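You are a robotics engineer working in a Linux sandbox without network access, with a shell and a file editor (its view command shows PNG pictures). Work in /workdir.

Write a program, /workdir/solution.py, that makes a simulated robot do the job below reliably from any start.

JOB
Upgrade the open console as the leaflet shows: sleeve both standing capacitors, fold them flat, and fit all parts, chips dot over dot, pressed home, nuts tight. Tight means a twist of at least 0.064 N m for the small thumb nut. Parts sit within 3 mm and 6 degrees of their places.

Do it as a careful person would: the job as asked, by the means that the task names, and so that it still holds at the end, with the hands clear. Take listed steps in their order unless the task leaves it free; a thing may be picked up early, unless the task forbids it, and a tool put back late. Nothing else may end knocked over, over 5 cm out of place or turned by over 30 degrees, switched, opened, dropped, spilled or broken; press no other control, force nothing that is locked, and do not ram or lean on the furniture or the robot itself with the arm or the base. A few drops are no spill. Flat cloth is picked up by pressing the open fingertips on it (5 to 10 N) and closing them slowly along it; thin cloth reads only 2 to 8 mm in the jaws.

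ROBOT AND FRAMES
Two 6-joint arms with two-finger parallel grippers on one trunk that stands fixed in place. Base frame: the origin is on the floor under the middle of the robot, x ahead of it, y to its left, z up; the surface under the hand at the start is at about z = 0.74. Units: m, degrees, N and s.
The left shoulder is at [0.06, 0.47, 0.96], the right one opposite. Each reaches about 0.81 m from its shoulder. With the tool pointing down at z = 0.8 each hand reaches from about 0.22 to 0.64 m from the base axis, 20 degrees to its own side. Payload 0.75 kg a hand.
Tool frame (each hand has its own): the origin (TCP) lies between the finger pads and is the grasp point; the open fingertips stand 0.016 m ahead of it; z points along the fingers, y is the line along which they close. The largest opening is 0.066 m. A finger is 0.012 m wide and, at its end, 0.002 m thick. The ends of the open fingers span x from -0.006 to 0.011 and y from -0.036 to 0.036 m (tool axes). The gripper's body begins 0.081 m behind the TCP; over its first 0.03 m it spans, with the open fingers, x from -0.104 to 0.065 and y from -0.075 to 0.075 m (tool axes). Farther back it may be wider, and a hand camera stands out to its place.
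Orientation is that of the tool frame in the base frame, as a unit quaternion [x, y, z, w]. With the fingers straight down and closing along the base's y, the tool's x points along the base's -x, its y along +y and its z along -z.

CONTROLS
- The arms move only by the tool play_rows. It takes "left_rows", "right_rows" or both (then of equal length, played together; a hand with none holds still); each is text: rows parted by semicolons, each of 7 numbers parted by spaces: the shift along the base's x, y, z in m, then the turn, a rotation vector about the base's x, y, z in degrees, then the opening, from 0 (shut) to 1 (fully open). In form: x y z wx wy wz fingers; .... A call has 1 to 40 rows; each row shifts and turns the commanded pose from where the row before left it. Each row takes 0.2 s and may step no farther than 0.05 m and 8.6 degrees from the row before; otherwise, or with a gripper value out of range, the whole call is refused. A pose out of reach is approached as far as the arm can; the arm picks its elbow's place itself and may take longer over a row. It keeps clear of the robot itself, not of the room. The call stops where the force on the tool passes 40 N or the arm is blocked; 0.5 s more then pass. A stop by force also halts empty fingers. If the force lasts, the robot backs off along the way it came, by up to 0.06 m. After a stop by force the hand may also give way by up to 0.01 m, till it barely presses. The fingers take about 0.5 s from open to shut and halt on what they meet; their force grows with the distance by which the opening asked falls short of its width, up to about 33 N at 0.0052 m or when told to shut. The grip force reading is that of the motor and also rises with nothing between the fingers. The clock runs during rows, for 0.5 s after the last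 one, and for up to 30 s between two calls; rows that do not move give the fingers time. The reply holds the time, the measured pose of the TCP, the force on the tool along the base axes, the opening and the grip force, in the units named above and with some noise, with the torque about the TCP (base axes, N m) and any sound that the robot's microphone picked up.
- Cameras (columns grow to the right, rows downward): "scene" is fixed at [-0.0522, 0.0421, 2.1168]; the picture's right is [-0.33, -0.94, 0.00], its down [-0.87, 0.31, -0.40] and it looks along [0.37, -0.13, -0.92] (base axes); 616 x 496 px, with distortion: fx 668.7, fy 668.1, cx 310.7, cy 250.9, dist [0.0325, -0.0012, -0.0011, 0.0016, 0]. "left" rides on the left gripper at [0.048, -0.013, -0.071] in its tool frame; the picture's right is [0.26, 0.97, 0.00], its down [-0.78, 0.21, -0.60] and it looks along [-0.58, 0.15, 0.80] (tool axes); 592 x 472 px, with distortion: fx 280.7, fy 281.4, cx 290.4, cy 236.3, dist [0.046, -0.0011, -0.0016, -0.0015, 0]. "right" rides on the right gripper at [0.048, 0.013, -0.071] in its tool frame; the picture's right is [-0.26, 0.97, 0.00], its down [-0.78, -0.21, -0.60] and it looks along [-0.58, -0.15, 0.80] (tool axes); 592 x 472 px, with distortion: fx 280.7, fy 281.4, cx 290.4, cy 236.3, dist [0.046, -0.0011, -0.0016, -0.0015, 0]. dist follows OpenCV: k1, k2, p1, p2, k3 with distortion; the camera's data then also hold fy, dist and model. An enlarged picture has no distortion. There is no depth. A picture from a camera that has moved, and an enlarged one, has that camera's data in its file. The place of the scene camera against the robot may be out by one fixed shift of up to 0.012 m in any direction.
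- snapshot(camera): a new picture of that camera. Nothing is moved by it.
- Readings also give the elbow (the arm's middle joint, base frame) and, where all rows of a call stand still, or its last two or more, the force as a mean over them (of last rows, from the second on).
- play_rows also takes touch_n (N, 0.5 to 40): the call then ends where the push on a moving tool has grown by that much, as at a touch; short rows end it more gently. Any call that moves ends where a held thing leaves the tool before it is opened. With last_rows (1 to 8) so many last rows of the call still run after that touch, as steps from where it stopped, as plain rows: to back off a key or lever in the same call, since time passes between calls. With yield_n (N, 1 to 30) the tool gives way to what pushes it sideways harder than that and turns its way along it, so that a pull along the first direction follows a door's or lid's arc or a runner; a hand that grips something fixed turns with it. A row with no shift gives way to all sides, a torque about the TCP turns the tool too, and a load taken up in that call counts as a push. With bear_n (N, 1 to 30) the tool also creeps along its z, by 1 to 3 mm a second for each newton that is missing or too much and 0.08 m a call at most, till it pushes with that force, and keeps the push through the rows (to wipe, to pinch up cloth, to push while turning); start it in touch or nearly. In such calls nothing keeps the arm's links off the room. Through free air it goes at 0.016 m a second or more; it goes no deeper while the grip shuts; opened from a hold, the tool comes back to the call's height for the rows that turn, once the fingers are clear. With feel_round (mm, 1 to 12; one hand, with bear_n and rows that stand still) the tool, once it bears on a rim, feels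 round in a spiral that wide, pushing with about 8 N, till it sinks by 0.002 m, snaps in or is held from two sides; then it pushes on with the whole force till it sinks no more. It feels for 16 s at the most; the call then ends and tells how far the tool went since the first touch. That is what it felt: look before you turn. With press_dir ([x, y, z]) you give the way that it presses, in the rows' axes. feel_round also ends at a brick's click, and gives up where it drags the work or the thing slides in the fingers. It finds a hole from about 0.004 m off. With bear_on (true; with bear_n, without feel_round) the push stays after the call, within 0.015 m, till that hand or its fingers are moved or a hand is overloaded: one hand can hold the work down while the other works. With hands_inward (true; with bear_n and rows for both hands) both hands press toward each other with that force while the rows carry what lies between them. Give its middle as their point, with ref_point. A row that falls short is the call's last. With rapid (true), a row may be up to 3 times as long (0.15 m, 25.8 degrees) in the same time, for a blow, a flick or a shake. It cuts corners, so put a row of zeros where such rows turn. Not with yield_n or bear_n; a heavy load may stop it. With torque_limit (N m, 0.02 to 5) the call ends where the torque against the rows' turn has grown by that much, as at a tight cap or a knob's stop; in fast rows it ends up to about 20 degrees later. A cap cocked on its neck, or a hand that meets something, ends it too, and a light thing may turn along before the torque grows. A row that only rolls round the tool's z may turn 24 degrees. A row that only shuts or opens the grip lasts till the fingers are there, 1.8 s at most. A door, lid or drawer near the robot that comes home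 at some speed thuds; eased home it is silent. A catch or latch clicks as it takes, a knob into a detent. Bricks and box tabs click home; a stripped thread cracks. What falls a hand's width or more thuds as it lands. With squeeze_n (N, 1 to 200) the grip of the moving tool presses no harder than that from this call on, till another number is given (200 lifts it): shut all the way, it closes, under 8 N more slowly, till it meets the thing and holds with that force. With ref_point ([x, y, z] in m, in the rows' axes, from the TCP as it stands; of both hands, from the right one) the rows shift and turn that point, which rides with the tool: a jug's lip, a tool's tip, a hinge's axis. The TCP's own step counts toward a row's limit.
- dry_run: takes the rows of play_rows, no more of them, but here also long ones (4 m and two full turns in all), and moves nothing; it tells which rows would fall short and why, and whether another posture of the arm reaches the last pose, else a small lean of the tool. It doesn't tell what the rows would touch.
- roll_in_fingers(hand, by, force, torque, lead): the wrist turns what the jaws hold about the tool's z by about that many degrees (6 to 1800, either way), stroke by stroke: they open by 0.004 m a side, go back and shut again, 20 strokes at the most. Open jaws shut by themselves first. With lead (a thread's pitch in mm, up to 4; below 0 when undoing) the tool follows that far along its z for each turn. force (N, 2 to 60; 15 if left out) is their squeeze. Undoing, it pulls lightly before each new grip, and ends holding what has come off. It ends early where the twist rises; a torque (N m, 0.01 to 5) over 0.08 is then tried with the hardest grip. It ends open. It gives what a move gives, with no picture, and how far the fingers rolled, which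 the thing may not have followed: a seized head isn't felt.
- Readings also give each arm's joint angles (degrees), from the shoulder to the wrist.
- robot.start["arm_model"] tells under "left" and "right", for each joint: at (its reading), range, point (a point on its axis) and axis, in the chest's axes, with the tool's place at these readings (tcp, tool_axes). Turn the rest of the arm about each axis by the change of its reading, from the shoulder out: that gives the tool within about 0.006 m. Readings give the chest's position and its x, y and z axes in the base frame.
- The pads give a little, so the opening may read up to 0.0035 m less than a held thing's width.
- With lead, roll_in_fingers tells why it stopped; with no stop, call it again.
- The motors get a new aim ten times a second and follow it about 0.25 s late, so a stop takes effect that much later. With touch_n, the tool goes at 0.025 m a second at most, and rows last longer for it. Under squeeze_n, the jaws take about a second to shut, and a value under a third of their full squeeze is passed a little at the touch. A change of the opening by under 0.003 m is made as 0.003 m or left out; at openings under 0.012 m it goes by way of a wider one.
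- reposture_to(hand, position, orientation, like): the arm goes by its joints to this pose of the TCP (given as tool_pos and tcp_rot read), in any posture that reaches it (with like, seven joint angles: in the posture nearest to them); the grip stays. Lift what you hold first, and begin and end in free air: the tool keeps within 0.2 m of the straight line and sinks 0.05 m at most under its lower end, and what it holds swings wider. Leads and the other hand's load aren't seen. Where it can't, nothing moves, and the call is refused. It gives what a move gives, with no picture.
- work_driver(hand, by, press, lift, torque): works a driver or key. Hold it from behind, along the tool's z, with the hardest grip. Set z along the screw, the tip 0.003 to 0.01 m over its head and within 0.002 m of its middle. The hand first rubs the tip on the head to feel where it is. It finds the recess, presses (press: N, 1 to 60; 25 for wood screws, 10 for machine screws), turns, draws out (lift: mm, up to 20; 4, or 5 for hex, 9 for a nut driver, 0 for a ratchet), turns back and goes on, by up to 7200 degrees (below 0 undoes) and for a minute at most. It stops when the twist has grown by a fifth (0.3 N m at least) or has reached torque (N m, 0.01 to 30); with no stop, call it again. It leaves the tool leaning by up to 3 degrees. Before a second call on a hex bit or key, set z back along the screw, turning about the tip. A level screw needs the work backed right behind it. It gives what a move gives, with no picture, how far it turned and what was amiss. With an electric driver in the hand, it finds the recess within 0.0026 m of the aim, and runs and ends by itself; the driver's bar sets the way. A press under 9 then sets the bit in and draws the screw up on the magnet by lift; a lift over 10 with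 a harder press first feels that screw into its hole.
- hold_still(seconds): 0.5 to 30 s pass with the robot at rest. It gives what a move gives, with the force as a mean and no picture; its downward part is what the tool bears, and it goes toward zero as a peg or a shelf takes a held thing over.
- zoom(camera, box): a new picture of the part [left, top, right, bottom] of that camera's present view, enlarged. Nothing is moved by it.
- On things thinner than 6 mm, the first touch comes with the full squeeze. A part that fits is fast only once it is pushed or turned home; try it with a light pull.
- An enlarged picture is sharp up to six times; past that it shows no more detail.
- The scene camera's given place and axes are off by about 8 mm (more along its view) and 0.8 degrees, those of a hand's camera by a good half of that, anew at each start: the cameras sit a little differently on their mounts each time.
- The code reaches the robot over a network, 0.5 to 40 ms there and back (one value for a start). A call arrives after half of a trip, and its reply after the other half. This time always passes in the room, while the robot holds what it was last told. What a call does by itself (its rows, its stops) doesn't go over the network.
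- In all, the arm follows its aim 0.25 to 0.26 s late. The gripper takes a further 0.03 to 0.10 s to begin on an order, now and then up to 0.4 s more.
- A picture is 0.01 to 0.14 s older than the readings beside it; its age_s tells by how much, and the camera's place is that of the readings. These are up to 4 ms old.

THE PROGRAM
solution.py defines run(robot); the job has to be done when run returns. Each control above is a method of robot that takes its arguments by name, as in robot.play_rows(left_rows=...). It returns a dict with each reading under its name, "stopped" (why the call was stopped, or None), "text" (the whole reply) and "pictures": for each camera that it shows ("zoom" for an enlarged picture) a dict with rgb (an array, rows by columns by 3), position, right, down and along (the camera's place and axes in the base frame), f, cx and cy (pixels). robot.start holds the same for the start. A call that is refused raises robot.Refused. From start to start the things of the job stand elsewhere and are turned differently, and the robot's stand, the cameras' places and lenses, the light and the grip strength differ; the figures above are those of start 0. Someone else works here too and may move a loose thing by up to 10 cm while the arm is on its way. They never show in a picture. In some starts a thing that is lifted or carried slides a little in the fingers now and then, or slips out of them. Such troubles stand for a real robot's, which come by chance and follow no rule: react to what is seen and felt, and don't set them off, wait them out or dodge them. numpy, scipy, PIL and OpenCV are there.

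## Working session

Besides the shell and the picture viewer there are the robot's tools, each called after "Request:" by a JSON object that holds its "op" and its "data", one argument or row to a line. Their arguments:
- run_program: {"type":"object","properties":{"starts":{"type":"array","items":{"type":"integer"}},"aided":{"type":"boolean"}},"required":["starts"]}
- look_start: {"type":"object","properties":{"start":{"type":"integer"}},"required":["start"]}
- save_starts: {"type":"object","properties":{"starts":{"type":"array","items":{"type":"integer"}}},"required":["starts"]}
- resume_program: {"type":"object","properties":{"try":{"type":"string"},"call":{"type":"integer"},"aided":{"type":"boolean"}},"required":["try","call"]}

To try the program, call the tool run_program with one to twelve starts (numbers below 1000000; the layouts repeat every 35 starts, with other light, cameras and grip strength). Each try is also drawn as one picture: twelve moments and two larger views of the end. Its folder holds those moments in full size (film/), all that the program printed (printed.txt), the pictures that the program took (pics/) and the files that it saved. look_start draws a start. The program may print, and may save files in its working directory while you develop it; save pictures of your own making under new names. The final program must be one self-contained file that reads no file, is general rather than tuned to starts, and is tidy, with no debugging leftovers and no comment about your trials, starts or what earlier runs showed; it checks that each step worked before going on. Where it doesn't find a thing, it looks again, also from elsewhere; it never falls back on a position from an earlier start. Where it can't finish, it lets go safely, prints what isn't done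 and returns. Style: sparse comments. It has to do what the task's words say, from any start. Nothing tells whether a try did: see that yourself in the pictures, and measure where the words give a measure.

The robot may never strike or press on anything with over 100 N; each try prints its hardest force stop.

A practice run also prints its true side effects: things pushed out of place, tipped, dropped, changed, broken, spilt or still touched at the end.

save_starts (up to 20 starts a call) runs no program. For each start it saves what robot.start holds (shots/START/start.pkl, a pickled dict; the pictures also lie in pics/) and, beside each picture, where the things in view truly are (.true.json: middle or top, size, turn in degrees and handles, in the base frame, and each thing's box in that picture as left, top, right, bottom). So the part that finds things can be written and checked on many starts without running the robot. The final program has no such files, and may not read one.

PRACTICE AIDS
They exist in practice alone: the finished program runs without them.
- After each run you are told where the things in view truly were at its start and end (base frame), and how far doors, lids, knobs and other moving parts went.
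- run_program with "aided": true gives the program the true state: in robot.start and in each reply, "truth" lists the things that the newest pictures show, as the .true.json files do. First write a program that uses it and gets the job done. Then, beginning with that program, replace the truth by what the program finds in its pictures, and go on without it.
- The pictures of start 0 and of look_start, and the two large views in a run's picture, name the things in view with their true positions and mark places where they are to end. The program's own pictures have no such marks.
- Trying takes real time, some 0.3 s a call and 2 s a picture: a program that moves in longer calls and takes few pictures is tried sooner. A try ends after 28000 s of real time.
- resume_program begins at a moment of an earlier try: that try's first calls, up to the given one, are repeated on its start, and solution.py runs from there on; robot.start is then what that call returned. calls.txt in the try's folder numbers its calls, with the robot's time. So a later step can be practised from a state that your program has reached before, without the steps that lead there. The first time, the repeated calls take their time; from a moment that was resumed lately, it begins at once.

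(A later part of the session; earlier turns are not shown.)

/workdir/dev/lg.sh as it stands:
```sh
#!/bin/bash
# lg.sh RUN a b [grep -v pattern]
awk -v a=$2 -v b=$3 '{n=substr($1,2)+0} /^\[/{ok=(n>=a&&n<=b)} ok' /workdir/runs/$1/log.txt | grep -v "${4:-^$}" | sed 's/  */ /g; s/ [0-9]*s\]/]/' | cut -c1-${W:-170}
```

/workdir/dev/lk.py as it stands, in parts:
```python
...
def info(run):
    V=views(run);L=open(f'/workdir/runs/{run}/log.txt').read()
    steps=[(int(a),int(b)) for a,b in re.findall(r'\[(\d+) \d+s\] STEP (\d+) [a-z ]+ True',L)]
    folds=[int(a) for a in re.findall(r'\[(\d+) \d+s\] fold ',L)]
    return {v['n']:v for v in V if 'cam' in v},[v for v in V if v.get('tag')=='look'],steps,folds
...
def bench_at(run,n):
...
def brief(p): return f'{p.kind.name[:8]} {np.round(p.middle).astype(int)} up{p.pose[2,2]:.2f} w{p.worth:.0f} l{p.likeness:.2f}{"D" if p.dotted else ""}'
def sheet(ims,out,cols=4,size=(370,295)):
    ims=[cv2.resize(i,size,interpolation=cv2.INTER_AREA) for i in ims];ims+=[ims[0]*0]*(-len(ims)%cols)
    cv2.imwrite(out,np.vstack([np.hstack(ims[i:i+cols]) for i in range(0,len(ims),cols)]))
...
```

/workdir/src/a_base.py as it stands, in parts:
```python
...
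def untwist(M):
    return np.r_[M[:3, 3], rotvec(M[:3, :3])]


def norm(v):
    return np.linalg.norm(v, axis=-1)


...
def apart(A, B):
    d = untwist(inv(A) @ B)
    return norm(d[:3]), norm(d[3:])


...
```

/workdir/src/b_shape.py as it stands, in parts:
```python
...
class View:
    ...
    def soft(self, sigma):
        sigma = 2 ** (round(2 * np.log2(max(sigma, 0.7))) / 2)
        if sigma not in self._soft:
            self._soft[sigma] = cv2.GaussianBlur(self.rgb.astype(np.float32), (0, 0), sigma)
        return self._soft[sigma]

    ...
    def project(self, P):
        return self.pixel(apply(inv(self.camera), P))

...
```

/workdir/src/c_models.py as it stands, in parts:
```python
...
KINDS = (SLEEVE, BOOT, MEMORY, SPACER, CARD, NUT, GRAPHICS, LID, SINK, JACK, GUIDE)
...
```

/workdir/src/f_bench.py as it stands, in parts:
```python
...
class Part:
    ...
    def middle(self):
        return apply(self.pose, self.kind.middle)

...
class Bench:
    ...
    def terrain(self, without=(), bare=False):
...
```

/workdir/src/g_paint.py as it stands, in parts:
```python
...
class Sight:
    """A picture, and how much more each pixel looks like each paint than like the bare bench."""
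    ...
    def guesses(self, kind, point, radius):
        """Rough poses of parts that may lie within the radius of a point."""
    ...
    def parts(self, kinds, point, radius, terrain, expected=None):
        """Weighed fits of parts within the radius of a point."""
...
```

View /tmp/m.png

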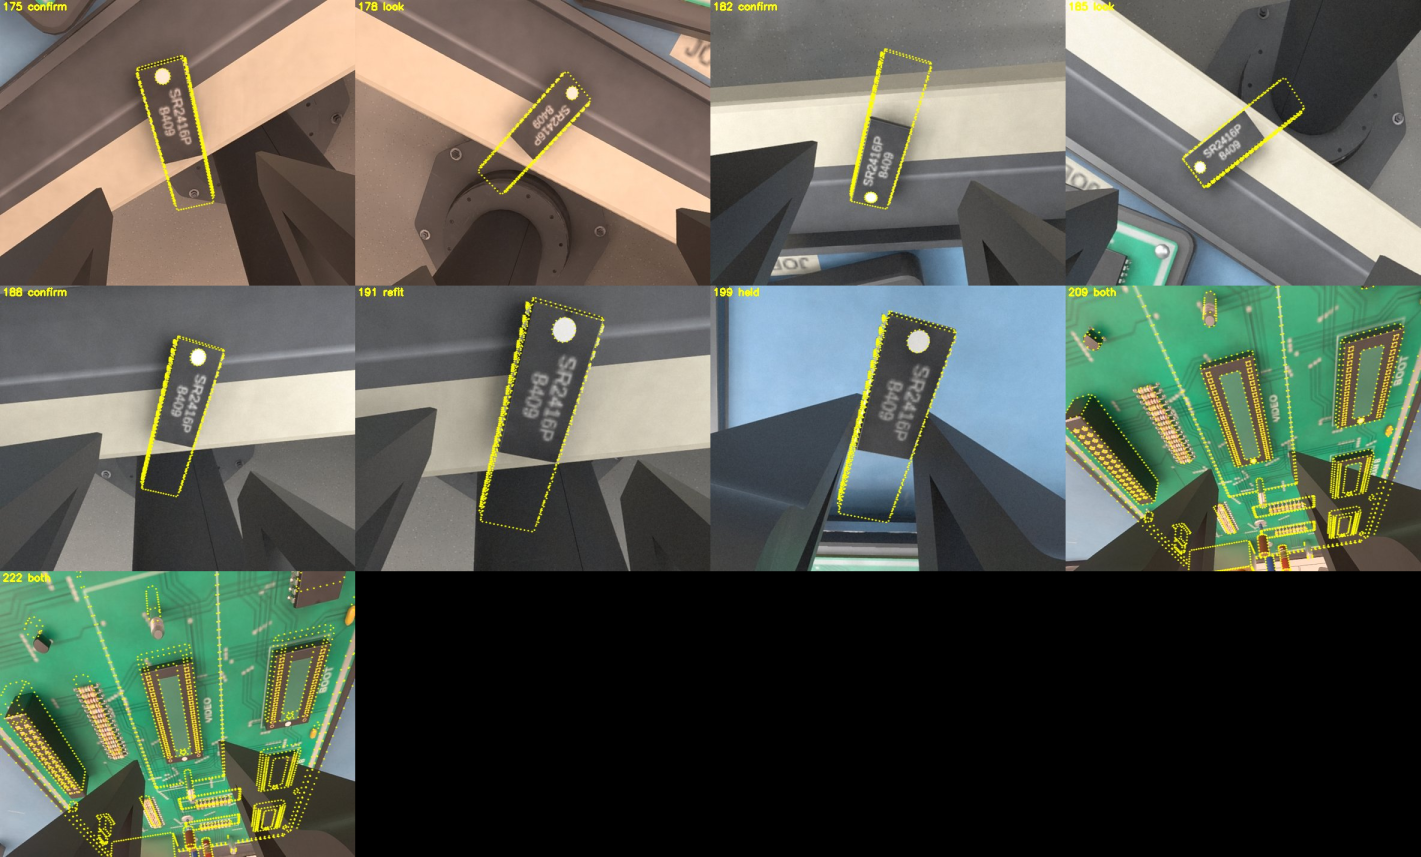

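```bash
cd /workdir; cat dev/aid.py | head -60; cat dev/dv.py; cat > dev/t61.py <<'E'
import sys; sys.path[:0]=['/workdir/dev','/workdir/src']
from lk import *
import g_paint,time
run=sys.argv[1];P=np.array(sys.argv[2:4],float);nmax=int(sys.argv[4])
cams,looks,_,_=info(run)
for l in looks:
    if l['n']<=nmax and norm(l['point'][:2]-P)<l['radius']*1.3:
        b,view,st=bench_at(run,l['seen'])
        s=Sight(b,view,l['point'],l['radius']!=80)
        t=time.time();f=s.parts(KINDS,l['point'],l['radius'],b.terrain(bare=True))
        print(l['seen'],np.round(l['point']),l['radius'],f'{time.time()-t:.1f}s',[brief(p) for p in f if norm(p.middle[:2]-P)<30])
        print('   guesses',[brief(g) for k in KINDS for g in s.guesses(k,l['point'],l['radius']) if norm(g.middle[:2]-P)<20])
E
python3 dev/t61.py 015_start21 520 318 604; echo; python3 dev/t61.py 015_start23 539 -248 171
```

```text
import sys; sys.path[:0]=['/workdir/dev','/workdir/src']
from h_plan import *
import json,pickle
NAMES={'shrink sleeve':SLEEVE,'boot chip':BOOT,'static memory chip':MEMORY,'nylon spacer':SPACER,'upgrade card':CARD,'small thumb nut':NUT,'graphics chip':GRAPHICS,'modulator lid':LID,'heat sink':SINK,'jack block':JACK,'cartridge guide':GUIDE}
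def guesses(t):
    k=NAMES[t['name']];c=np.array(t['centre'])*1000;tl=t['tilt']*DEG
    Rs=[rot(EZ,t['yaw']*DEG)] if tl==0 else [rot(EZ,(t['yaw']+d)*DEG)@rot(ax,s*tl) for d in(0,90,180,270) for ax in(EX,EY) for s in(-1,1)]
    return [pose(R,c-R@k.middle) for R in Rs]
def offline(s,drag=(0,0)):
    class R: start=pickle.load(open(f'/workdir/shots/{s}/start.pkl','rb'))
    b=Eyes(R);T={}
    for c in('scene','left','right'):
        for t in json.load(open(f'/workdir/shots/{s}/pics/000_{c}.true.json'))['things']: T[t['name'],tuple(t['centre'])]=t
    for t in T.values():
        if t['name'] in NAMES:
            k=NAMES[t['name']];G=guesses(t)
            if k is JACK and t['tilt']: G=[M for M in G if (M[2,0]>.9 if t['tilt']==90 else M[2,0]<-.3)] or G
            elif t['tilt']==90 and k is not SLEEVE: G=[M for M in G if abs(M[2,1])>.9]
            b.loose.append(Part(k,G[0]));b.loose[-1].t=t
            if k is LID: b.tray=shift(*(np.array(t['centre'][:2])*1000-[65,295]),FLOOR)
        elif 'console' in t['name']: b.console=pose(rot(EZ,t['yaw']*DEG),np.r_[np.array(t['centre'][:2])*1000+drag,FLOOR])
    b.surveyed=True;b.mat=b.tray
    return b
import sys; sys.path[:0]=['/workdir/src','/workdir/dev','/workdir']
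from b_shape import *
import pickle
from mont import mont
def load(run): return pickle.load(open(f'/workdir/runs/{run}/rec.pkl','rb'))
def camera_of(p):
    u,_,v=np.linalg.svd(np.array([p['right'],p['down'],p['along']]).T)
    return pose(u@v,np.array(p['position'])*1000)
def truthB(tr):
    t=[t for t in tr if t['name']=='open console'][0]
    return pose(rot(EZ,t['yaw']*DEG),[t['centre'][0]*1000,t['centre'][1]*1000,745])
def draw(view,shape,M,label=None,im=None,col=(0,255,255),scale=1):
    if im is None:
        im=np.ascontiguousarray(view.rgb[...,::-1]).copy()
        if scale!=1: im=cv2.resize(im,None,fx=scale,fy=scale,interpolation=cv2.INTER_CUBIC)
    L=inv(view.camera)@M
    P=shape.edges(inv(L)[:3,3])[0]
    for u in view.pixel(apply(L,P)):
        if np.abs(u).max()<3000: cv2.circle(im,tuple((((u+.5)*scale-.5)*16).astype(int)),12,col,-1,cv2.LINE_AA,4)
    if label is not None: cv2.putText(im,str(label),(4,16),0,0.55,(0,255,255),2)
    return im
from scipy.spatial.transform import Rotation as Ro
def toolof(r,h): return pose(Ro.from_quat(r[h+'_tcp_rot']).as_matrix(),np.array(r[h+'_tool_pos'])*1000)
np.set_printoptions(precision=2,suppress=True,linewidth=170)
def stream(path):
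    out=[];f=open(path,'rb')
    while True:
        try: out.append(pickle.load(f))
        except EOFError: return out
def replies(run): return stream(f'/workdir/runs/{run}/replies.pkl')
def views(run): return stream(f'/workdir/runs/{run}/views.pkl')
import glob,functools,os
@functools.lru_cache(None)
def picfiles(run):
    calls=[int(l.split()[0]) for l in open(f'/workdir/runs/{run}/calls.txt') if l.split()[-1]=='zoom']
    files=sorted(glob.glob(f'/workdir/runs/{run}/pics/*_zoom.png'),key=lambda f:int(os.path.basename(f).split('_')[0]))
    return dict(zip(calls,files))
def view_of(run,d):
    from c_hand import block_fingers
    rgb=cv2.imread(picfiles(run)[d['n']])[...,::-1]
    v=View(dict(rgb=np.ascontiguousarray(rgb),f=d['f'],cx=d['cx'],cy=d['cy']),d['cam']);block_fingers(v,d['mount'],d['gap']);v.n=d['n'];return v
70 [580. 328. 745.] 80 7.3s ['boot chi [520 318 744] up-1.00 w210 l0.31', 'boot chi [520 318 744] up-1.00 w210 l0.31', 'memory c [515 318 744] up-1.00 w214 l0.37', 'memory c [515 318 744] up-1.00 w214 l0.37', 'graphics [527 316 744] up-1.00 w284 l0.33', 'graphics [527 316 744] up-1.00 w284 l0.33', 'heat sin [515 319 753] up1.00 w370 l0.59']
   guesses ['sleeve [518 319 755] up0.00 w262 l261.93', 'sleeve [528 318 755] up0.00 w223 l222.53', 'sleeve [507 318 755] up0.00 w222 l221.77', 'boot chi [520 318 759] up0.00 w226 l226.01', 'boot chi [504 317 759] up0.00 w209 l209.15', 'boot chi [537 318 759] up0.00 w207 l207.01', 'boot chi [520 314 759] up0.00 w225 l224.67', 'boot chi [504 312 759] up0.00 w206 l206.21', 'boot chi [536 312 759] up0.00 w203 l203.47', 'boot chi [521 318 755] up-1.00 w411 l411.11', 'boot chi [505 317 755] up-1.00 w322 l322.49', 'boot chi [537 315 755] up-1.00 w227 l226.94', 'memory c [515 319 755] up1.00 w399 l399.19', 'memory c [529 318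 755] up1.00 w292 l291.97', 'memory c [519 318 759] up0.00 w169 l169.38', 'memory c [504 317 759] up0.00 w161 l161.04', 'memory c [533 317 759] up0.00 w160 l159.64', 'memory c [519 314 759] up0.00 w169 l169.29', 'memory c [504 313 759] up0.00 w159 l159.12', 'memory c [533 313 759] up0.00 w159 l158.70', 'memory c [520 318 755] up-1.00 w393 l393.14', 'memory c [506 317 755] up-1.00 w296 l296.11', 'memory c [534 315 755] up-1.00 w225 l224.51', 'graphics [531 316 755] up1.00 w446 l446.44', 'graphics [505 316 755] up1.00 w435 l435.37', 'graphics [517 316 759] up0.00 w290 l289.59', 'graphics [517 313 759] up0.00 w287 l287.12', 'graphics [529 316 755] up-1.00 w447 l446.90', 'graphics [505 316 755] up-1.00 w412 l411.99', 'heat sin [517 318 764] up1.00 w334 l333.84', 'heat sin [532 316 764] up1.00 w193 l192.79', 'heat sin [501 316 764] up1.00 w182 l182.19', 'heat sin [517 317 759] up0.00 w329 l329.34', 'heat sin [517 320 764] up0.00 w392 l392.29', 'heat sin [532 316 764] up0.00 w178 l177.52', 'heat sin [501 316 764] up0.00 w161 l161.42', 'heat sin [517 318 764] up-1.00 w334 l333.84', 'heat sin [532 316 764] up-1.00 w193 l192.79', 'heat sin [501 316 764] up-1.00 w182 l182.19', 'jack blo [531 312 764] up-1.00 w334 l334.35', 'jack blo [505 321 764] up-1.00 w309 l308.86']
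67 [450. 327. 745.] 80 7.6s ['graphics [527 317 744] up1.00 w394 l0.48', 'graphics [525 316 753] up0.88 w390 l0.54', 'graphics [525 316 753] up0.88 w425 l0.58D', 'graphics [528 317 744] up-1.00 w416 l0.54', 'graphics [528 317 744] up-1.00 w416 l0.54', 'graphics [504 316 744] up-1.00 w228 l0.25', 'graphics [504 316 744] up-1.00 w228 l0.25', 'heat sin [515 320 753] up1.00 w443 l0.66']
   guesses ['sleeve [512 320 755] up0.00 w259 l258.81', 'sleeve [523 319 755] up0.00 w230 l230.37', 'sleeve [502 319 755] up0.00 w226 l226.05', 'boot chi [514 320 759] up0.00 w225 l224.97', 'boot chi [514 315 759] up0.00 w223 l223.28', 'boot chi [517 318 755] up-1.00 w421 l421.31', 'boot chi [501 317 755] up-1.00 w346 l346.46', 'memory c [515 321 755] up1.00 w398 l398.18', 'memory c [501 318 755] up1.00 w306 l306.24', 'memory c [513 319 759] up0.00 w168 l168.16', 'memory c [528 319 759] up0.00 w162 l162.16', 'memory c [513 315 759] up0.00 w167 l167.24', 'memory c [528 315 759] up0.00 w160 l160.19', 'memory c [515 319 755] up-1.00 w400 l400.31', 'memory c [501 318 755] up-1.00 w313 l312.91', 'memory c [530 317 755] up-1.00 w268 l268.31', 'graphics [525 317 755] up1.00 w509 l508.83', 'graphics [501 321 755] up1.00 w460 l460.42', 'graphics [517 319 759] up0.00 w300 l300.50', 'graphics [517 315 759] up0.00 w296 l296.23', 'graphics [525 317 755] up-1.00 w484 l483.90', 'heat sin [513 320 764] up1.00 w333 l333.49', 'heat sin [529 317 764] up1.00 w207 l206.67', 'heat sin [512 319 759] up0.00 w341 l340.59', 'heat sin [527 317 759] up0.00 w70 l69.93', 'heat sin [512 322 764] up0.00 w390 l389.71', 'heat sin [527 317 764] up0.00 w202 l202.28', 'heat sin [513 320 764] up-1.00 w333 l333.49', 'heat sin [529 317 764] up-1.00 w207 l206.67', 'jack blo [520 323 764] up-1.00 w378 l378.01']
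348 [541. 253. 745.] 70 8.4s ['boot chi [520 318 744] up-1.00 w218 l0.35', 'boot chi [520 318 744] up-1.00 w218 l0.35', 'memory c [517 319 744] up-1.00 w229 l0.42', 'memory c [517 319 744] up-1.00 w229 l0.42', 'graphics [528 315 753] up0.88 w215 l0.26D']
   guesses ['sleeve [517 320 755] up0.00 w248 l247.93', 'sleeve [506 318 755] up0.00 w206 l206.18', 'sleeve [527 317 755] up0.00 w201 l200.67', 'boot chi [519 319 759] up0.00 w209 l208.82', 'boot chi [502 318 759] up0.00 w189 l188.71', 'boot chi [517 315 759] up0.00 w204 l204.08', 'boot chi [533 313 759] up0.00 w192 l192.45', 'boot chi [501 313 759] up0.00 w178 l178.32', 'boot chi [521 318 755] up-1.00 w365 l364.67', 'boot chi [505 316 755] up-1.00 w296 l295.63', 'boot chi [538 315 755] up-1.00 w175 l174.83', 'memory c [518 318 755] up1.00 w353 l353.36', 'memory c [504 317 755] up1.00 w260 l260.24', 'memory c [516 320 759] up0.00 w164 l163.62', 'memory c [530 318 759] up0.00 w151 l150.69', 'memory c [501 318 759] up0.00 w148 l148.10', 'memory c [517 314 759] up0.00 w161 l161.05', 'memory c [531 320 759] up0.00 w147 l147.15', 'memory c [503 313 759] up0.00 w140 l139.99', 'memory c [518 318 755] up-1.00 w352 l352.12', 'memory c [504 317 755] up-1.00 w260 l260.20', 'memory c [533 316 755] up-1.00 w197 l197.40', 'graphics [529 316 755] up1.00 w401 l401.43', 'graphics [503 316 755] up1.00 w371 l370.66', 'graphics [523 318 759] up0.00 w275 l274.87', 'graphics [525 314 759] up0.00 w263 l262.60', 'graphics [501 314 759] up0.00 w222 l222.05', 'graphics [529 316 755] up-1.00 w396 l396.07', 'graphics [503 316 755] up-1.00 w346 l345.89', 'heat sin [517 319 764] up1.00 w305 l305.46', 'heat sin [501 316 764] up1.00 w169 l169.27', 'heat sin [532 315 764] up1.00 w154 l153.77', 'heat sin [515 316 759] up0.00 w278 l278.12', 'heat sin [515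 319 764] up0.00 w352 l352.27', 'heat sin [531 315 764] up0.00 w147 l146.73', 'heat sin [517 319 764] up-1.00 w305 l305.46', 'heat sin [501 316 764] up-1.00 w169 l169.27', 'heat sin [532 315 764] up-1.00 w154 l153.77', 'jack blo [529 321 764] up-1.00 w264 l263.52', 'jack blo [501 321 764] up-1.00 w219 l218.55']
360 [540. 373. 745.] 70 5.8s ['boot chi [519 316 744] up-1.00 w271 l0.41', 'boot chi [519 316 744] up-1.00 w271 l0.41', 'graphics [505 316 744] up1.00 w157 l0.16', 'graphics [506 317 753] up0.87 w158 l0.17', 'graphics [505 315 744] up1.00 w338 l0.35D', 'graphics [529 316 744] up1.00 w195 l0.19', 'graphics [530 318 753] up0.87 w229 l0.23D', 'graphics [504 314 744] up-1.00 w244 l0.27', 'graphics [504 314 744] up-1.00 w244 l0.27', 'graphics [528 316 744] up-1.00 w316 l0.34', 'graphics [528 316 744] up-1.00 w316 l0.34']
   guesses ['sleeve [518 321 755] up0.00 w256 l255.72', 'sleeve [529 320 755] up0.00 w221 l220.94', 'sleeve [507 320 755] up0.00 w220 l219.96', 'sleeve [540 317 755] up0.00 w173 l173.02', 'boot chi [520 322 759] up0.00 w214 l213.89', 'boot chi [537 320 759] up0.00 w209 l209.29', 'boot chi [520 316 759] up0.00 w209 l209.41', 'boot chi [503 316 759] up0.00 w197 l197.32', 'boot chi [523 320 755] up-1.00 w419 l419.45', 'boot chi [507 319 755] up-1.00 w394 l393.95', 'boot chi [540 316 755] up-1.00 w303 l302.79', 'memory c [521 319 755] up1.00 w390 l389.75', 'memory c [507 318 755] up1.00 w344 l343.51', 'memory c [536 316 755] up1.00 w287 l287.06', 'memory c [519 321 759] up0.00 w167 l167.50', 'memory c [503 321 759] up0.00 w160 l159.61', 'memory c [519 317 759] up0.00 w166 l166.11', 'memory c [533 322 759] up0.00 w154 l154.43', 'memory c [521 319 755] up-1.00 w387 l386.56', 'memory c [507 318 755] up-1.00 w341 l341.22', 'memory c [536 316 755] up-1.00 w275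 l275.15', 'spacer [524 324 757] up1.00 w10 l9.66', 'spacer [513 325 757] up1.00 w10 l9.62', 'graphics [506 318 755] up1.00 w538 l537.77', 'graphics [532 320 755] up1.00 w515 l515.29', 'graphics [524 320 759] up0.00 w284 l284.03', 'graphics [500 320 759] up0.00 w274 l274.14', 'graphics [524 316 759] up0.00 w281 l281.01', 'graphics [506 318 755] up-1.00 w526 l525.67', 'graphics [530 318 755] up-1.00 w504 l504.27', 'heat sin [518 322 764] up1.00 w318 l317.81', 'heat sin [503 318 764] up1.00 w229 l228.94', 'heat sin [534 318 764] up1.00 w209 l209.41', 'heat sin [517 319 759] up0.00 w412 l411.98', 'heat sin [533 318 759] up0.00 w141 l141.38', 'heat sin [501 318 759] up0.00 w134 l133.95', 'heat sin [518 322 764] up0.00 w369 l369.16', 'heat sin [504 315 764] up0.00 w246 l245.82', 'heat sin [533 315 764] up0.00 w228 l228.39', 'heat sin [518 322 764] up-1.00 w318 l317.81', 'heat sin [503 318 764] up-1.00 w229 l228.94', 'heat sin [534 318 764] up-1.00 w209 l209.41', 'jack blo [507 321 764] up-1.00 w459 l458.87', 'jack blo [535 321 764] up-1.00 w412 l412.14', 'jack blo [507 312 765] up-0.26 w176 l175.86']
448 [590. 343. 745.] 80 4.2s ['memory c [517 318 744] up-1.00 w360 l0.70', 'memory c [517 318 744] up-1.00 w360 l0.70', 'graphics [530 315 744] up1.00 w183 l0.21', 'graphics [506 315 744] up1.00 w150 l0.17D', 'graphics [509 313 753] up0.87 w112 l0.14D', 'graphics [528 316 744] up-1.00 w373 l0.46', 'graphics [528 316 744] up-1.00 w373 l0.46', 'graphics [505 315 744] up-1.00 w163 l0.20', 'graphics [505 315 744] up-1.00 w163 l0.20', 'graphics [507 316 754] up-0.86 w108 l0.14', 'heat sin [518 316 752] up1.00 w357 l0.56']
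   guesses ['sleeve [520 319 755] up0.00 w263 l262.77', 'sleeve [531 317 755] up0.00 w217 l216.60', 'sleeve [511 313 755] up0.00 w161 l160.92', 'boot chi [522 318 759] up0.00 w213 l213.22', 'boot chi [522 314 759] up0.00 w210 l209.92', 'boot chi [538 313 759] up0.00 w193 l193.14', 'boot chi [512 327 759] up0.00 w78 l78.15', 'boot chi [524 317 755] up-1.00 w396 l395.76', 'memory c [518 320 755] up1.00 w381 l381.39', 'memory c [532 317 755] up1.00 w269 l268.53', 'memory c [522 319 759] up0.00 w167 l166.75', 'memory c [536 317 759] up0.00 w153 l152.92', 'memory c [522 315 759] up0.00 w165 l165.41', 'memory c [536 313 759] up0.00 w149 l149.06', 'memory c [522 319 755] up-1.00 w385 l384.62', 'memory c [536 316 755] up-1.00 w222 l221.71', 'spacer [515 321 757] up1.00 w10 l10.07', 'spacer [524 319 757] up1.00 w10 l9.92', 'graphics [533 316 755] up1.00 w418 l417.76', 'graphics [511 318 755] up1.00 w399 l399.01', 'graphics [529 318 759] up0.00 w278 l278.48', 'graphics [529 314 759] up0.00 w265 l265.13', 'graphics [511 328 759] up0.00 w93 l93.26', 'graphics [533 316 755] up-1.00 w425 l424.63', 'graphics [511 314 755] up-1.00 w353 l352.62', 'heat sin [519 318 764] up1.00 w324 l323.92', 'heat sin [535 315 764] up1.00 w183 l182.96', 'heat sin [519 317 759] up0.00 w309 l309.05', 'heat sin [519 318 764] up0.00 w374 l373.77', 'heat sin [535 315 764] up0.00 w170 l170.47', 'heat sin [519 318 764] up-1.00 w324 l323.92', 'heat sin [535 315 764] up-1.00 w183 l182.96', 'jack blo [534 320 764] up-1.00 w301 l300.85', 'jack blo [510 308 764] up-1.00 w211 l211.00']
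451 [450. 342. 745.] 80 6.8s ['boot chi [523 318 744] up-1.00 w322 l0.50', 'graphics [529 318 744] up1.00 w402 l0.43D', 'graphics [528 320 752] up0.87 w352 l0.37D', 'graphics [504 318 744] up1.00 w150 l0.16', 'graphics [505 316 744] up1.00 w308 l0.33D', 'graphics [503 319 753] up0.87 w109 l0.12', 'graphics [530 317 744] up-1.00 w369 l0.42', 'graphics [530 317 744] up-1.00 w369 l0.42', 'graphics [506 316 744] up-1.00 w312 l0.35', 'graphics [506 316 744] up-1.00 w312 l0.35']
   guesses ['sleeve [516 324 755] up0.00 w240 l239.77', 'sleeve [505 323 755] up0.00 w215 l214.86', 'sleeve [527 322 755] up0.00 w205 l204.88', 'boot chi [514 323 759] up0.00 w204 l204.30', 'boot chi [516 319 759] up0.00 w199 l198.86', 'boot chi [522 322 755] up-1.00 w400 l400.02', 'boot chi [506 320 755] up-1.00 w366 l366.36', 'memory c [518 323 755] up1.00 w365 l365.37', 'memory c [503 321 755] up1.00 w317 l316.66', 'memory c [511 325 759] up0.00 w161 l160.85', 'memory c [526 320 759] up0.00 w156 l156.18', 'memory c [516 320 759] up0.00 w158 l158.40', 'memory c [519 323 755] up-1.00 w359 l359.11', 'memory c [505 321 755] up-1.00 w320 l319.98', 'spacer [510 328 757] up1.00 w9 l8.88', 'graphics [529 321 755] up1.00 w504 l503.97', 'graphics [503 321 755] up1.00 w503 l502.78', 'graphics [521 322 759] up0.00 w272 l272.30', 'graphics [521 319 759] up0.00 w261 l260.86', 'graphics [527 321 755] up-1.00 w493 l492.57', 'graphics [503 319 755] up-1.00 w480 l480.34', 'heat sin [516 324 764] up1.00 w296 l295.61', 'heat sin [501 320 764] up1.00 w214 l214.49', 'heat sin [515 321 759] up0.00 w389 l389.13', 'heat sin [515 324 764] up0.00 w341 l341.49', 'heat sin [529 317 764] up0.00 w228 l227.69', 'heat sin [516 324 764] up-1.00 w296 l295.61', 'heat sin [501 320 764] up-1.00 w214 l214.49', 'jack blo [527 323 764] up-1.00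 w444 l444.16', 'jack blo [501 321 764] up-1.00 w402 l401.96', 'jack blo [522 321 765] up-0.26 w169 l168.87']
604 [541. 253. 745.] 70 4.8s ['sleeve [515 322 744] up-0.00 w389 l1.42', 'sleeve [515 320 744] up-0.00 w260 l0.92', 'sleeve [515 317 749] up-0.37 w283 l1.04', 'memory c [517 320 744] up-1.00 w153 l0.30', 'memory c [517 320 744] up-1.00 w153 l0.30']
   guesses ['sleeve [515 318 755] up0.00 w228 l227.67', 'sleeve [505 314 755] up0.00 w148 l147.74', 'sleeve [526 313 755] up0.00 w128 l127.59', 'boot chi [508 318 759] up0.00 w149 l149.42', 'boot chi [524 313 759] up0.00 w129 l129.14', 'boot chi [510 313 759] up0.00 w145 l144.58', 'boot chi [526 318 759] up0.00 w135 l135.46', 'boot chi [520 313 755] up-1.00 w239 l238.57', 'boot chi [504 312 755] up-1.00 w150 l150.35', 'memory c [513 314 755] up1.00 w260 l259.87', 'memory c [511 318 759] up0.00 w143 l142.97', 'memory c [520 318 759] up0.00 w136 l135.77', 'memory c [517 314 755] up-1.00 w250 l250.03', 'memory c [503 313 755] up-1.00 w146 l145.75', 'memory c [531 312 755] up-1.00 w68 l67.63', 'graphics [529 312 755] up1.00 w225 l225.48', 'graphics [503 314 755] up1.00 w210 l210.18', 'graphics [503 316 759] up0.00 w193 l193.33', 'graphics [529 312 759] up0.00 w168 l167.69', 'graphics [525 318 759] up0.00 w171 l170.81', 'graphics [527 312 755] up-1.00 w189 l188.69', 'graphics [503 312 755] up-1.00 w153 l153.36', 'heat sin [515 315 764] up1.00 w231 l231.17', 'heat sin [531 311 764] up1.00 w46 l45.84', 'heat sin [514 312 759] up0.00 w124 l123.90', 'heat sin [515 314 764] up0.00 w262 l261.99', 'heat sin [515 315 764] up-1.00 w231 l231.17', 'heat sin [531 311 764] up-1.00 w46 l45.84']

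115 [ 505. -295.  745.] 80 6.7s []
   guesses ['memory c [ 539 -246  755] up1.00 w73 l73.30', 'graphics [ 540 -247  759] up0.00 w50 l49.52', 'graphics [ 542 -247  759] up0.00 w52 l51.73']
106 [ 503. -170.  745.] 80 4.9s ['memory c [ 540 -238  757] up1.00 w450 l0.77D']
   guesses ['boot chi [ 541 -244  759] up0.00 w50 l49.55', 'boot chi [ 544 -244  759] up0.00 w53 l52.54', 'memory c [ 541 -249  755] up1.00 w98 l97.69', 'memory c [ 536 -248  759] up0.00 w45 l45.11', 'memory c [ 545 -248  759] up0.00 w47 l46.69', 'graphics [ 541 -249  759] up0.00 w54 l53.63', 'graphics [ 545 -249  759] up0.00 w57 l56.56']
```

```bash
cd /workdir; cat > dev/t62.py <<'E'
import sys; sys.path[:0]=['/workdir/dev','/workdir/src']
from lk import *
import g_paint,time
ims=[]
run=sys.argv[1];P=np.array(sys.argv[2:5],float)
for n in map(int,sys.argv[5:]):
    b,view,st=bench_at(run,n)
    s=Sight(b,view,P,False)
    ev=cv2.resize(np.uint8(np.clip(128+127*s.evidence[1],0,255)),view.rgb.shape[1::-1])
    u=view.project(P).astype(int);r=int(50*s.scale)
    c=lambda im:cv2.resize(cv2.getRectSubPix(im,(2*r,2*r),tuple(map(float,u))),(400,400))
    ims+=[c(np.ascontiguousarray(view.rgb[...,::-1])),c(cv2.cvtColor(ev,cv2.COLOR_GRAY2BGR))]
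    px=view.soft(2)[u[1],u[0]]+15; print(n,px,np.log([px[0]/px[1],px[2]/px[1],px.mean()]))
    px=np.median(view.rgb.reshape(-1,3),0)+15; print(' median',px,np.log([px[0]/px[1],px[2]/px[1],px.mean()]))
sheet(ims,'/tmp/m.png',4,(400,400))
E
python3 dev/t62.py 015_start23 540 -232 760 106 115
```

```text
106 [101.16  82.21  74.13] [ 0.21 -0.1   4.45]
 median [159. 170. 178.] [-0.07  0.05  5.13]
115 [95.48 78.15 70.46] [ 0.2 -0.1  4.4]
 median [165. 172. 175.] [-0.04  0.02  5.14]
```

View /tmp/m.png

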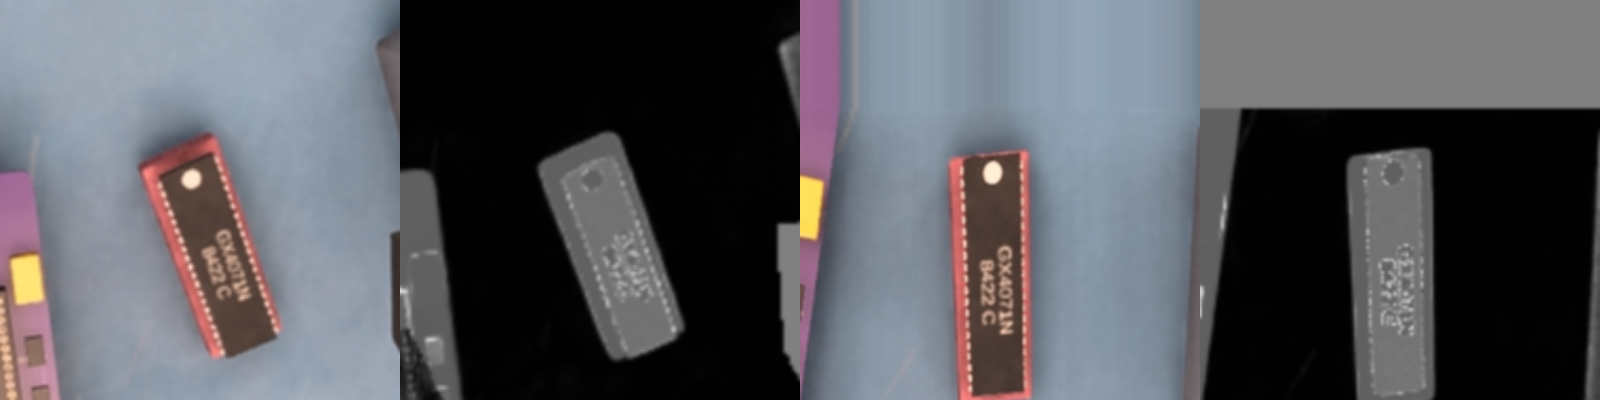

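```bash
cd /workdir; W=160 dev/lg.sh 015_start3 125 216 "descend|feel" | grep -v "^\[[0-9]*\]  " | head -40; grep -h "square\|drag" runs/015_start23/log.txt runs/015_start10/log.txt | cut -c1-150; python3 - <<'E'
import sys; sys.path[:0]=['/workdir/dev','/workdir/src']
from lk import *
for run in ('015_start23','015_start10','015_start3'):
    cams,looks,_,_=info(run);c0=looks[0]['console'];last=None
    for l in looks:
        d=untwist(l['console']);d=np.r_[d[:2]-c0[:2,3],np.degrees(apart(c0,l['console'])[1])]
        if last is None or norm(d-last)>2: print(run,l['n'],np.round(d,1),round(norm(d[:2]),1));last=d
E
grep -h "stroke" runs/015_start23/log.txt | sed 's/.*drift//' | tr '\n' ' '
```

```text
[127] leaflet 46.5 39.04
[127] tray [509.22 -96.52 745. 0. 0. 0.01] [1. 1. 0. 0. 0. 0.] [195.95 19.9 -5. 0. 0. -0.1 ]
[127] survey 
 upgrade card [ 477.28 -331.31 761.18] up 1.00 worth 5091 like 1.02 False 
 cartridge guide [ 610.49 -331.14 757.82] up 1.00 worth 2016 like 0.99 False 
 jack block [ 454.04 -520.79 752.93] up 1.00 worth 1788 like 1.16 False 
 modulator lid [571.83 199.93 756.48] up 0.99 worth 1655 like 0.84 False 
 graphics chip [ 546.87 -300.56 756.59] up 1.00 worth 1339 like 1.23 True 
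 memory chip [378.82 94.45 748.8 ] up 1.00 worth 912 like 1.37 True 
 boot chip [445.21 262.17 749.09] up 1.00 worth 805 like 1.16 True 
 memory chip [683.56 199.82 743.66] up -1.00 worth 726 like 1.27 False 
 thumb nut [ 412.05 -319.18 751.38] up 1.00 worth 461 like 2.33 True 
 heat sink [526.17 103.16 757.4 ] up 1.00 worth 458 like 0.95 False 
 sleeve [638.38 135.52 749.03] up -0.00 worth 437 like 1.48 False 
 thumb nut [ 348.5 -495.82 746.44] up 1.00 worth 430 like 2.18 True 
 spacer [ 373.78 -325.73 750.7 ] up 1.00 worth 419 like 2.88 True 
 spacer [ 401.35 -133.93 750.66] up 1.00 worth 375 like 2.47 True 
 sleeve [327.93 -2.79 744.06] up -0.00 worth 366 like 1.18 False
[130] console 0.81 752.17 [ 0.09 0.18 0.02 -0.13 0.17 -0.04]
[131] descend 12 [1.03 1.6 3.43]
[132] descend 4 [-1.73 -0.29 -1.32]
[133] descend 4 [-1.55 -0.76 -3.09]
[134] descend 4 [ 0.28 -0. -3.19]
[135] descend -1 [1.42 0.65 1.87]
[136] drag [-18. 6. 0.] 19.8 [0.37 0.84 0.85]
[138] dragged [-14.78 -1.3 0.55] [18.9 4.9 -5.5]
[143] console 0.82 767.02 [ 0.51 0.87 -0.27 -0.06 0.19 -2.07]
[146] console 0.81 785.23 [ 0.18 -0.21 0.31 -0.12 0.07 -0.03]
[147] descend 12 [0. 0.21 1.7 ]
[148] descend 4 [-0.31 0.05 0.82]
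[149] descend -1 [-0.25 0.29 0.6 ]
[150] drag [-4.35 7.73 0. ] 19.8 [-0.06 0.17 -0.59]
[152] dragged [ 0.03 0.09 -0.4 ] [-13.2 -18.9 4.1]
[157] console 0.8 807.23 [ 0.17 -0. -0.41 -0.13 0.12 -0.04]
[160] console 0.8 789.4 [ 0.04 -0.18 0.31 -0.1 0.12 -0.02]
[161] descend 12 [-1.22 -1.75 -0.97]
[162] descend 4 [-0.46 -1.17 -0.57]
[163] descend 4 [-0.5 -1.29 -1.11]
[164] descend 4 [ 0.4 -0.66 -1.55]
[165] descend -1 [1.5 0.54 1.98]
[56 112s] square 939.37 [502.83 -25.9  745.    -0.    -0.    -2.91]
[215 424s] drag [-26. -22.   0.] 19.7 [0.16 0.1  0.33]
[217 427s] dragged [-20.32 -27.99   2.24] [22.8 19.5 -8.5]
[55 109s] square 937.76 [520.44 -51.44 745.    -0.    -0.    -1.57]
[177 312s] drag [-20. -20.   0.] 19.7 [-0.13 -0.4   0.69]
[179 315s] dragged [-20.48 -19.7    1.16] [17.6 14.  -6.6]
015_start23 127 [0. 0. 0.] 0.0
015_start23 231 [-20.4 -30.8   5.6] 36.9
015_start23 289 [-16.  -30.1   5.6] 34.1
015_start23 1471 [-22.5 -38.8  10.3] 44.8
015_start10 126 [0. 0. 0.] 0.0
015_start10 447 [-20.5 -17.5   1.2] 26.9
015_start10 823 [-23.4 -21.3   0.2] 31.6
015_start3 127 [0. 0. 0.] 0.0
015_start3 483 [-14.1  -1.5   2.4] 14.2
015_start3 864 [-26.6 -11.3   6.5] 28.9
 [ 5.76 -0.48  0.52]  [ 4.59 -1.55  0.26]  [ 4.31 -2.7   0.32]  [ 3.27 -5.45  0.37]  [ 2.07 -7.98  0.21]  [ 1.9  -8.62  0.21]  [ 1.57 -9.43  0.43]  [ 0.83 -4.33  0.48]  [-0.1  -1.49  0.4 ]  [-0.42 -1.66  0.4 ]  [-0.56 -1.63  0.59]  [-1.17 -1.97  0.42]  [-1.09 -1.84  0.34]  [-1.36 -1.57  0.56] 
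```

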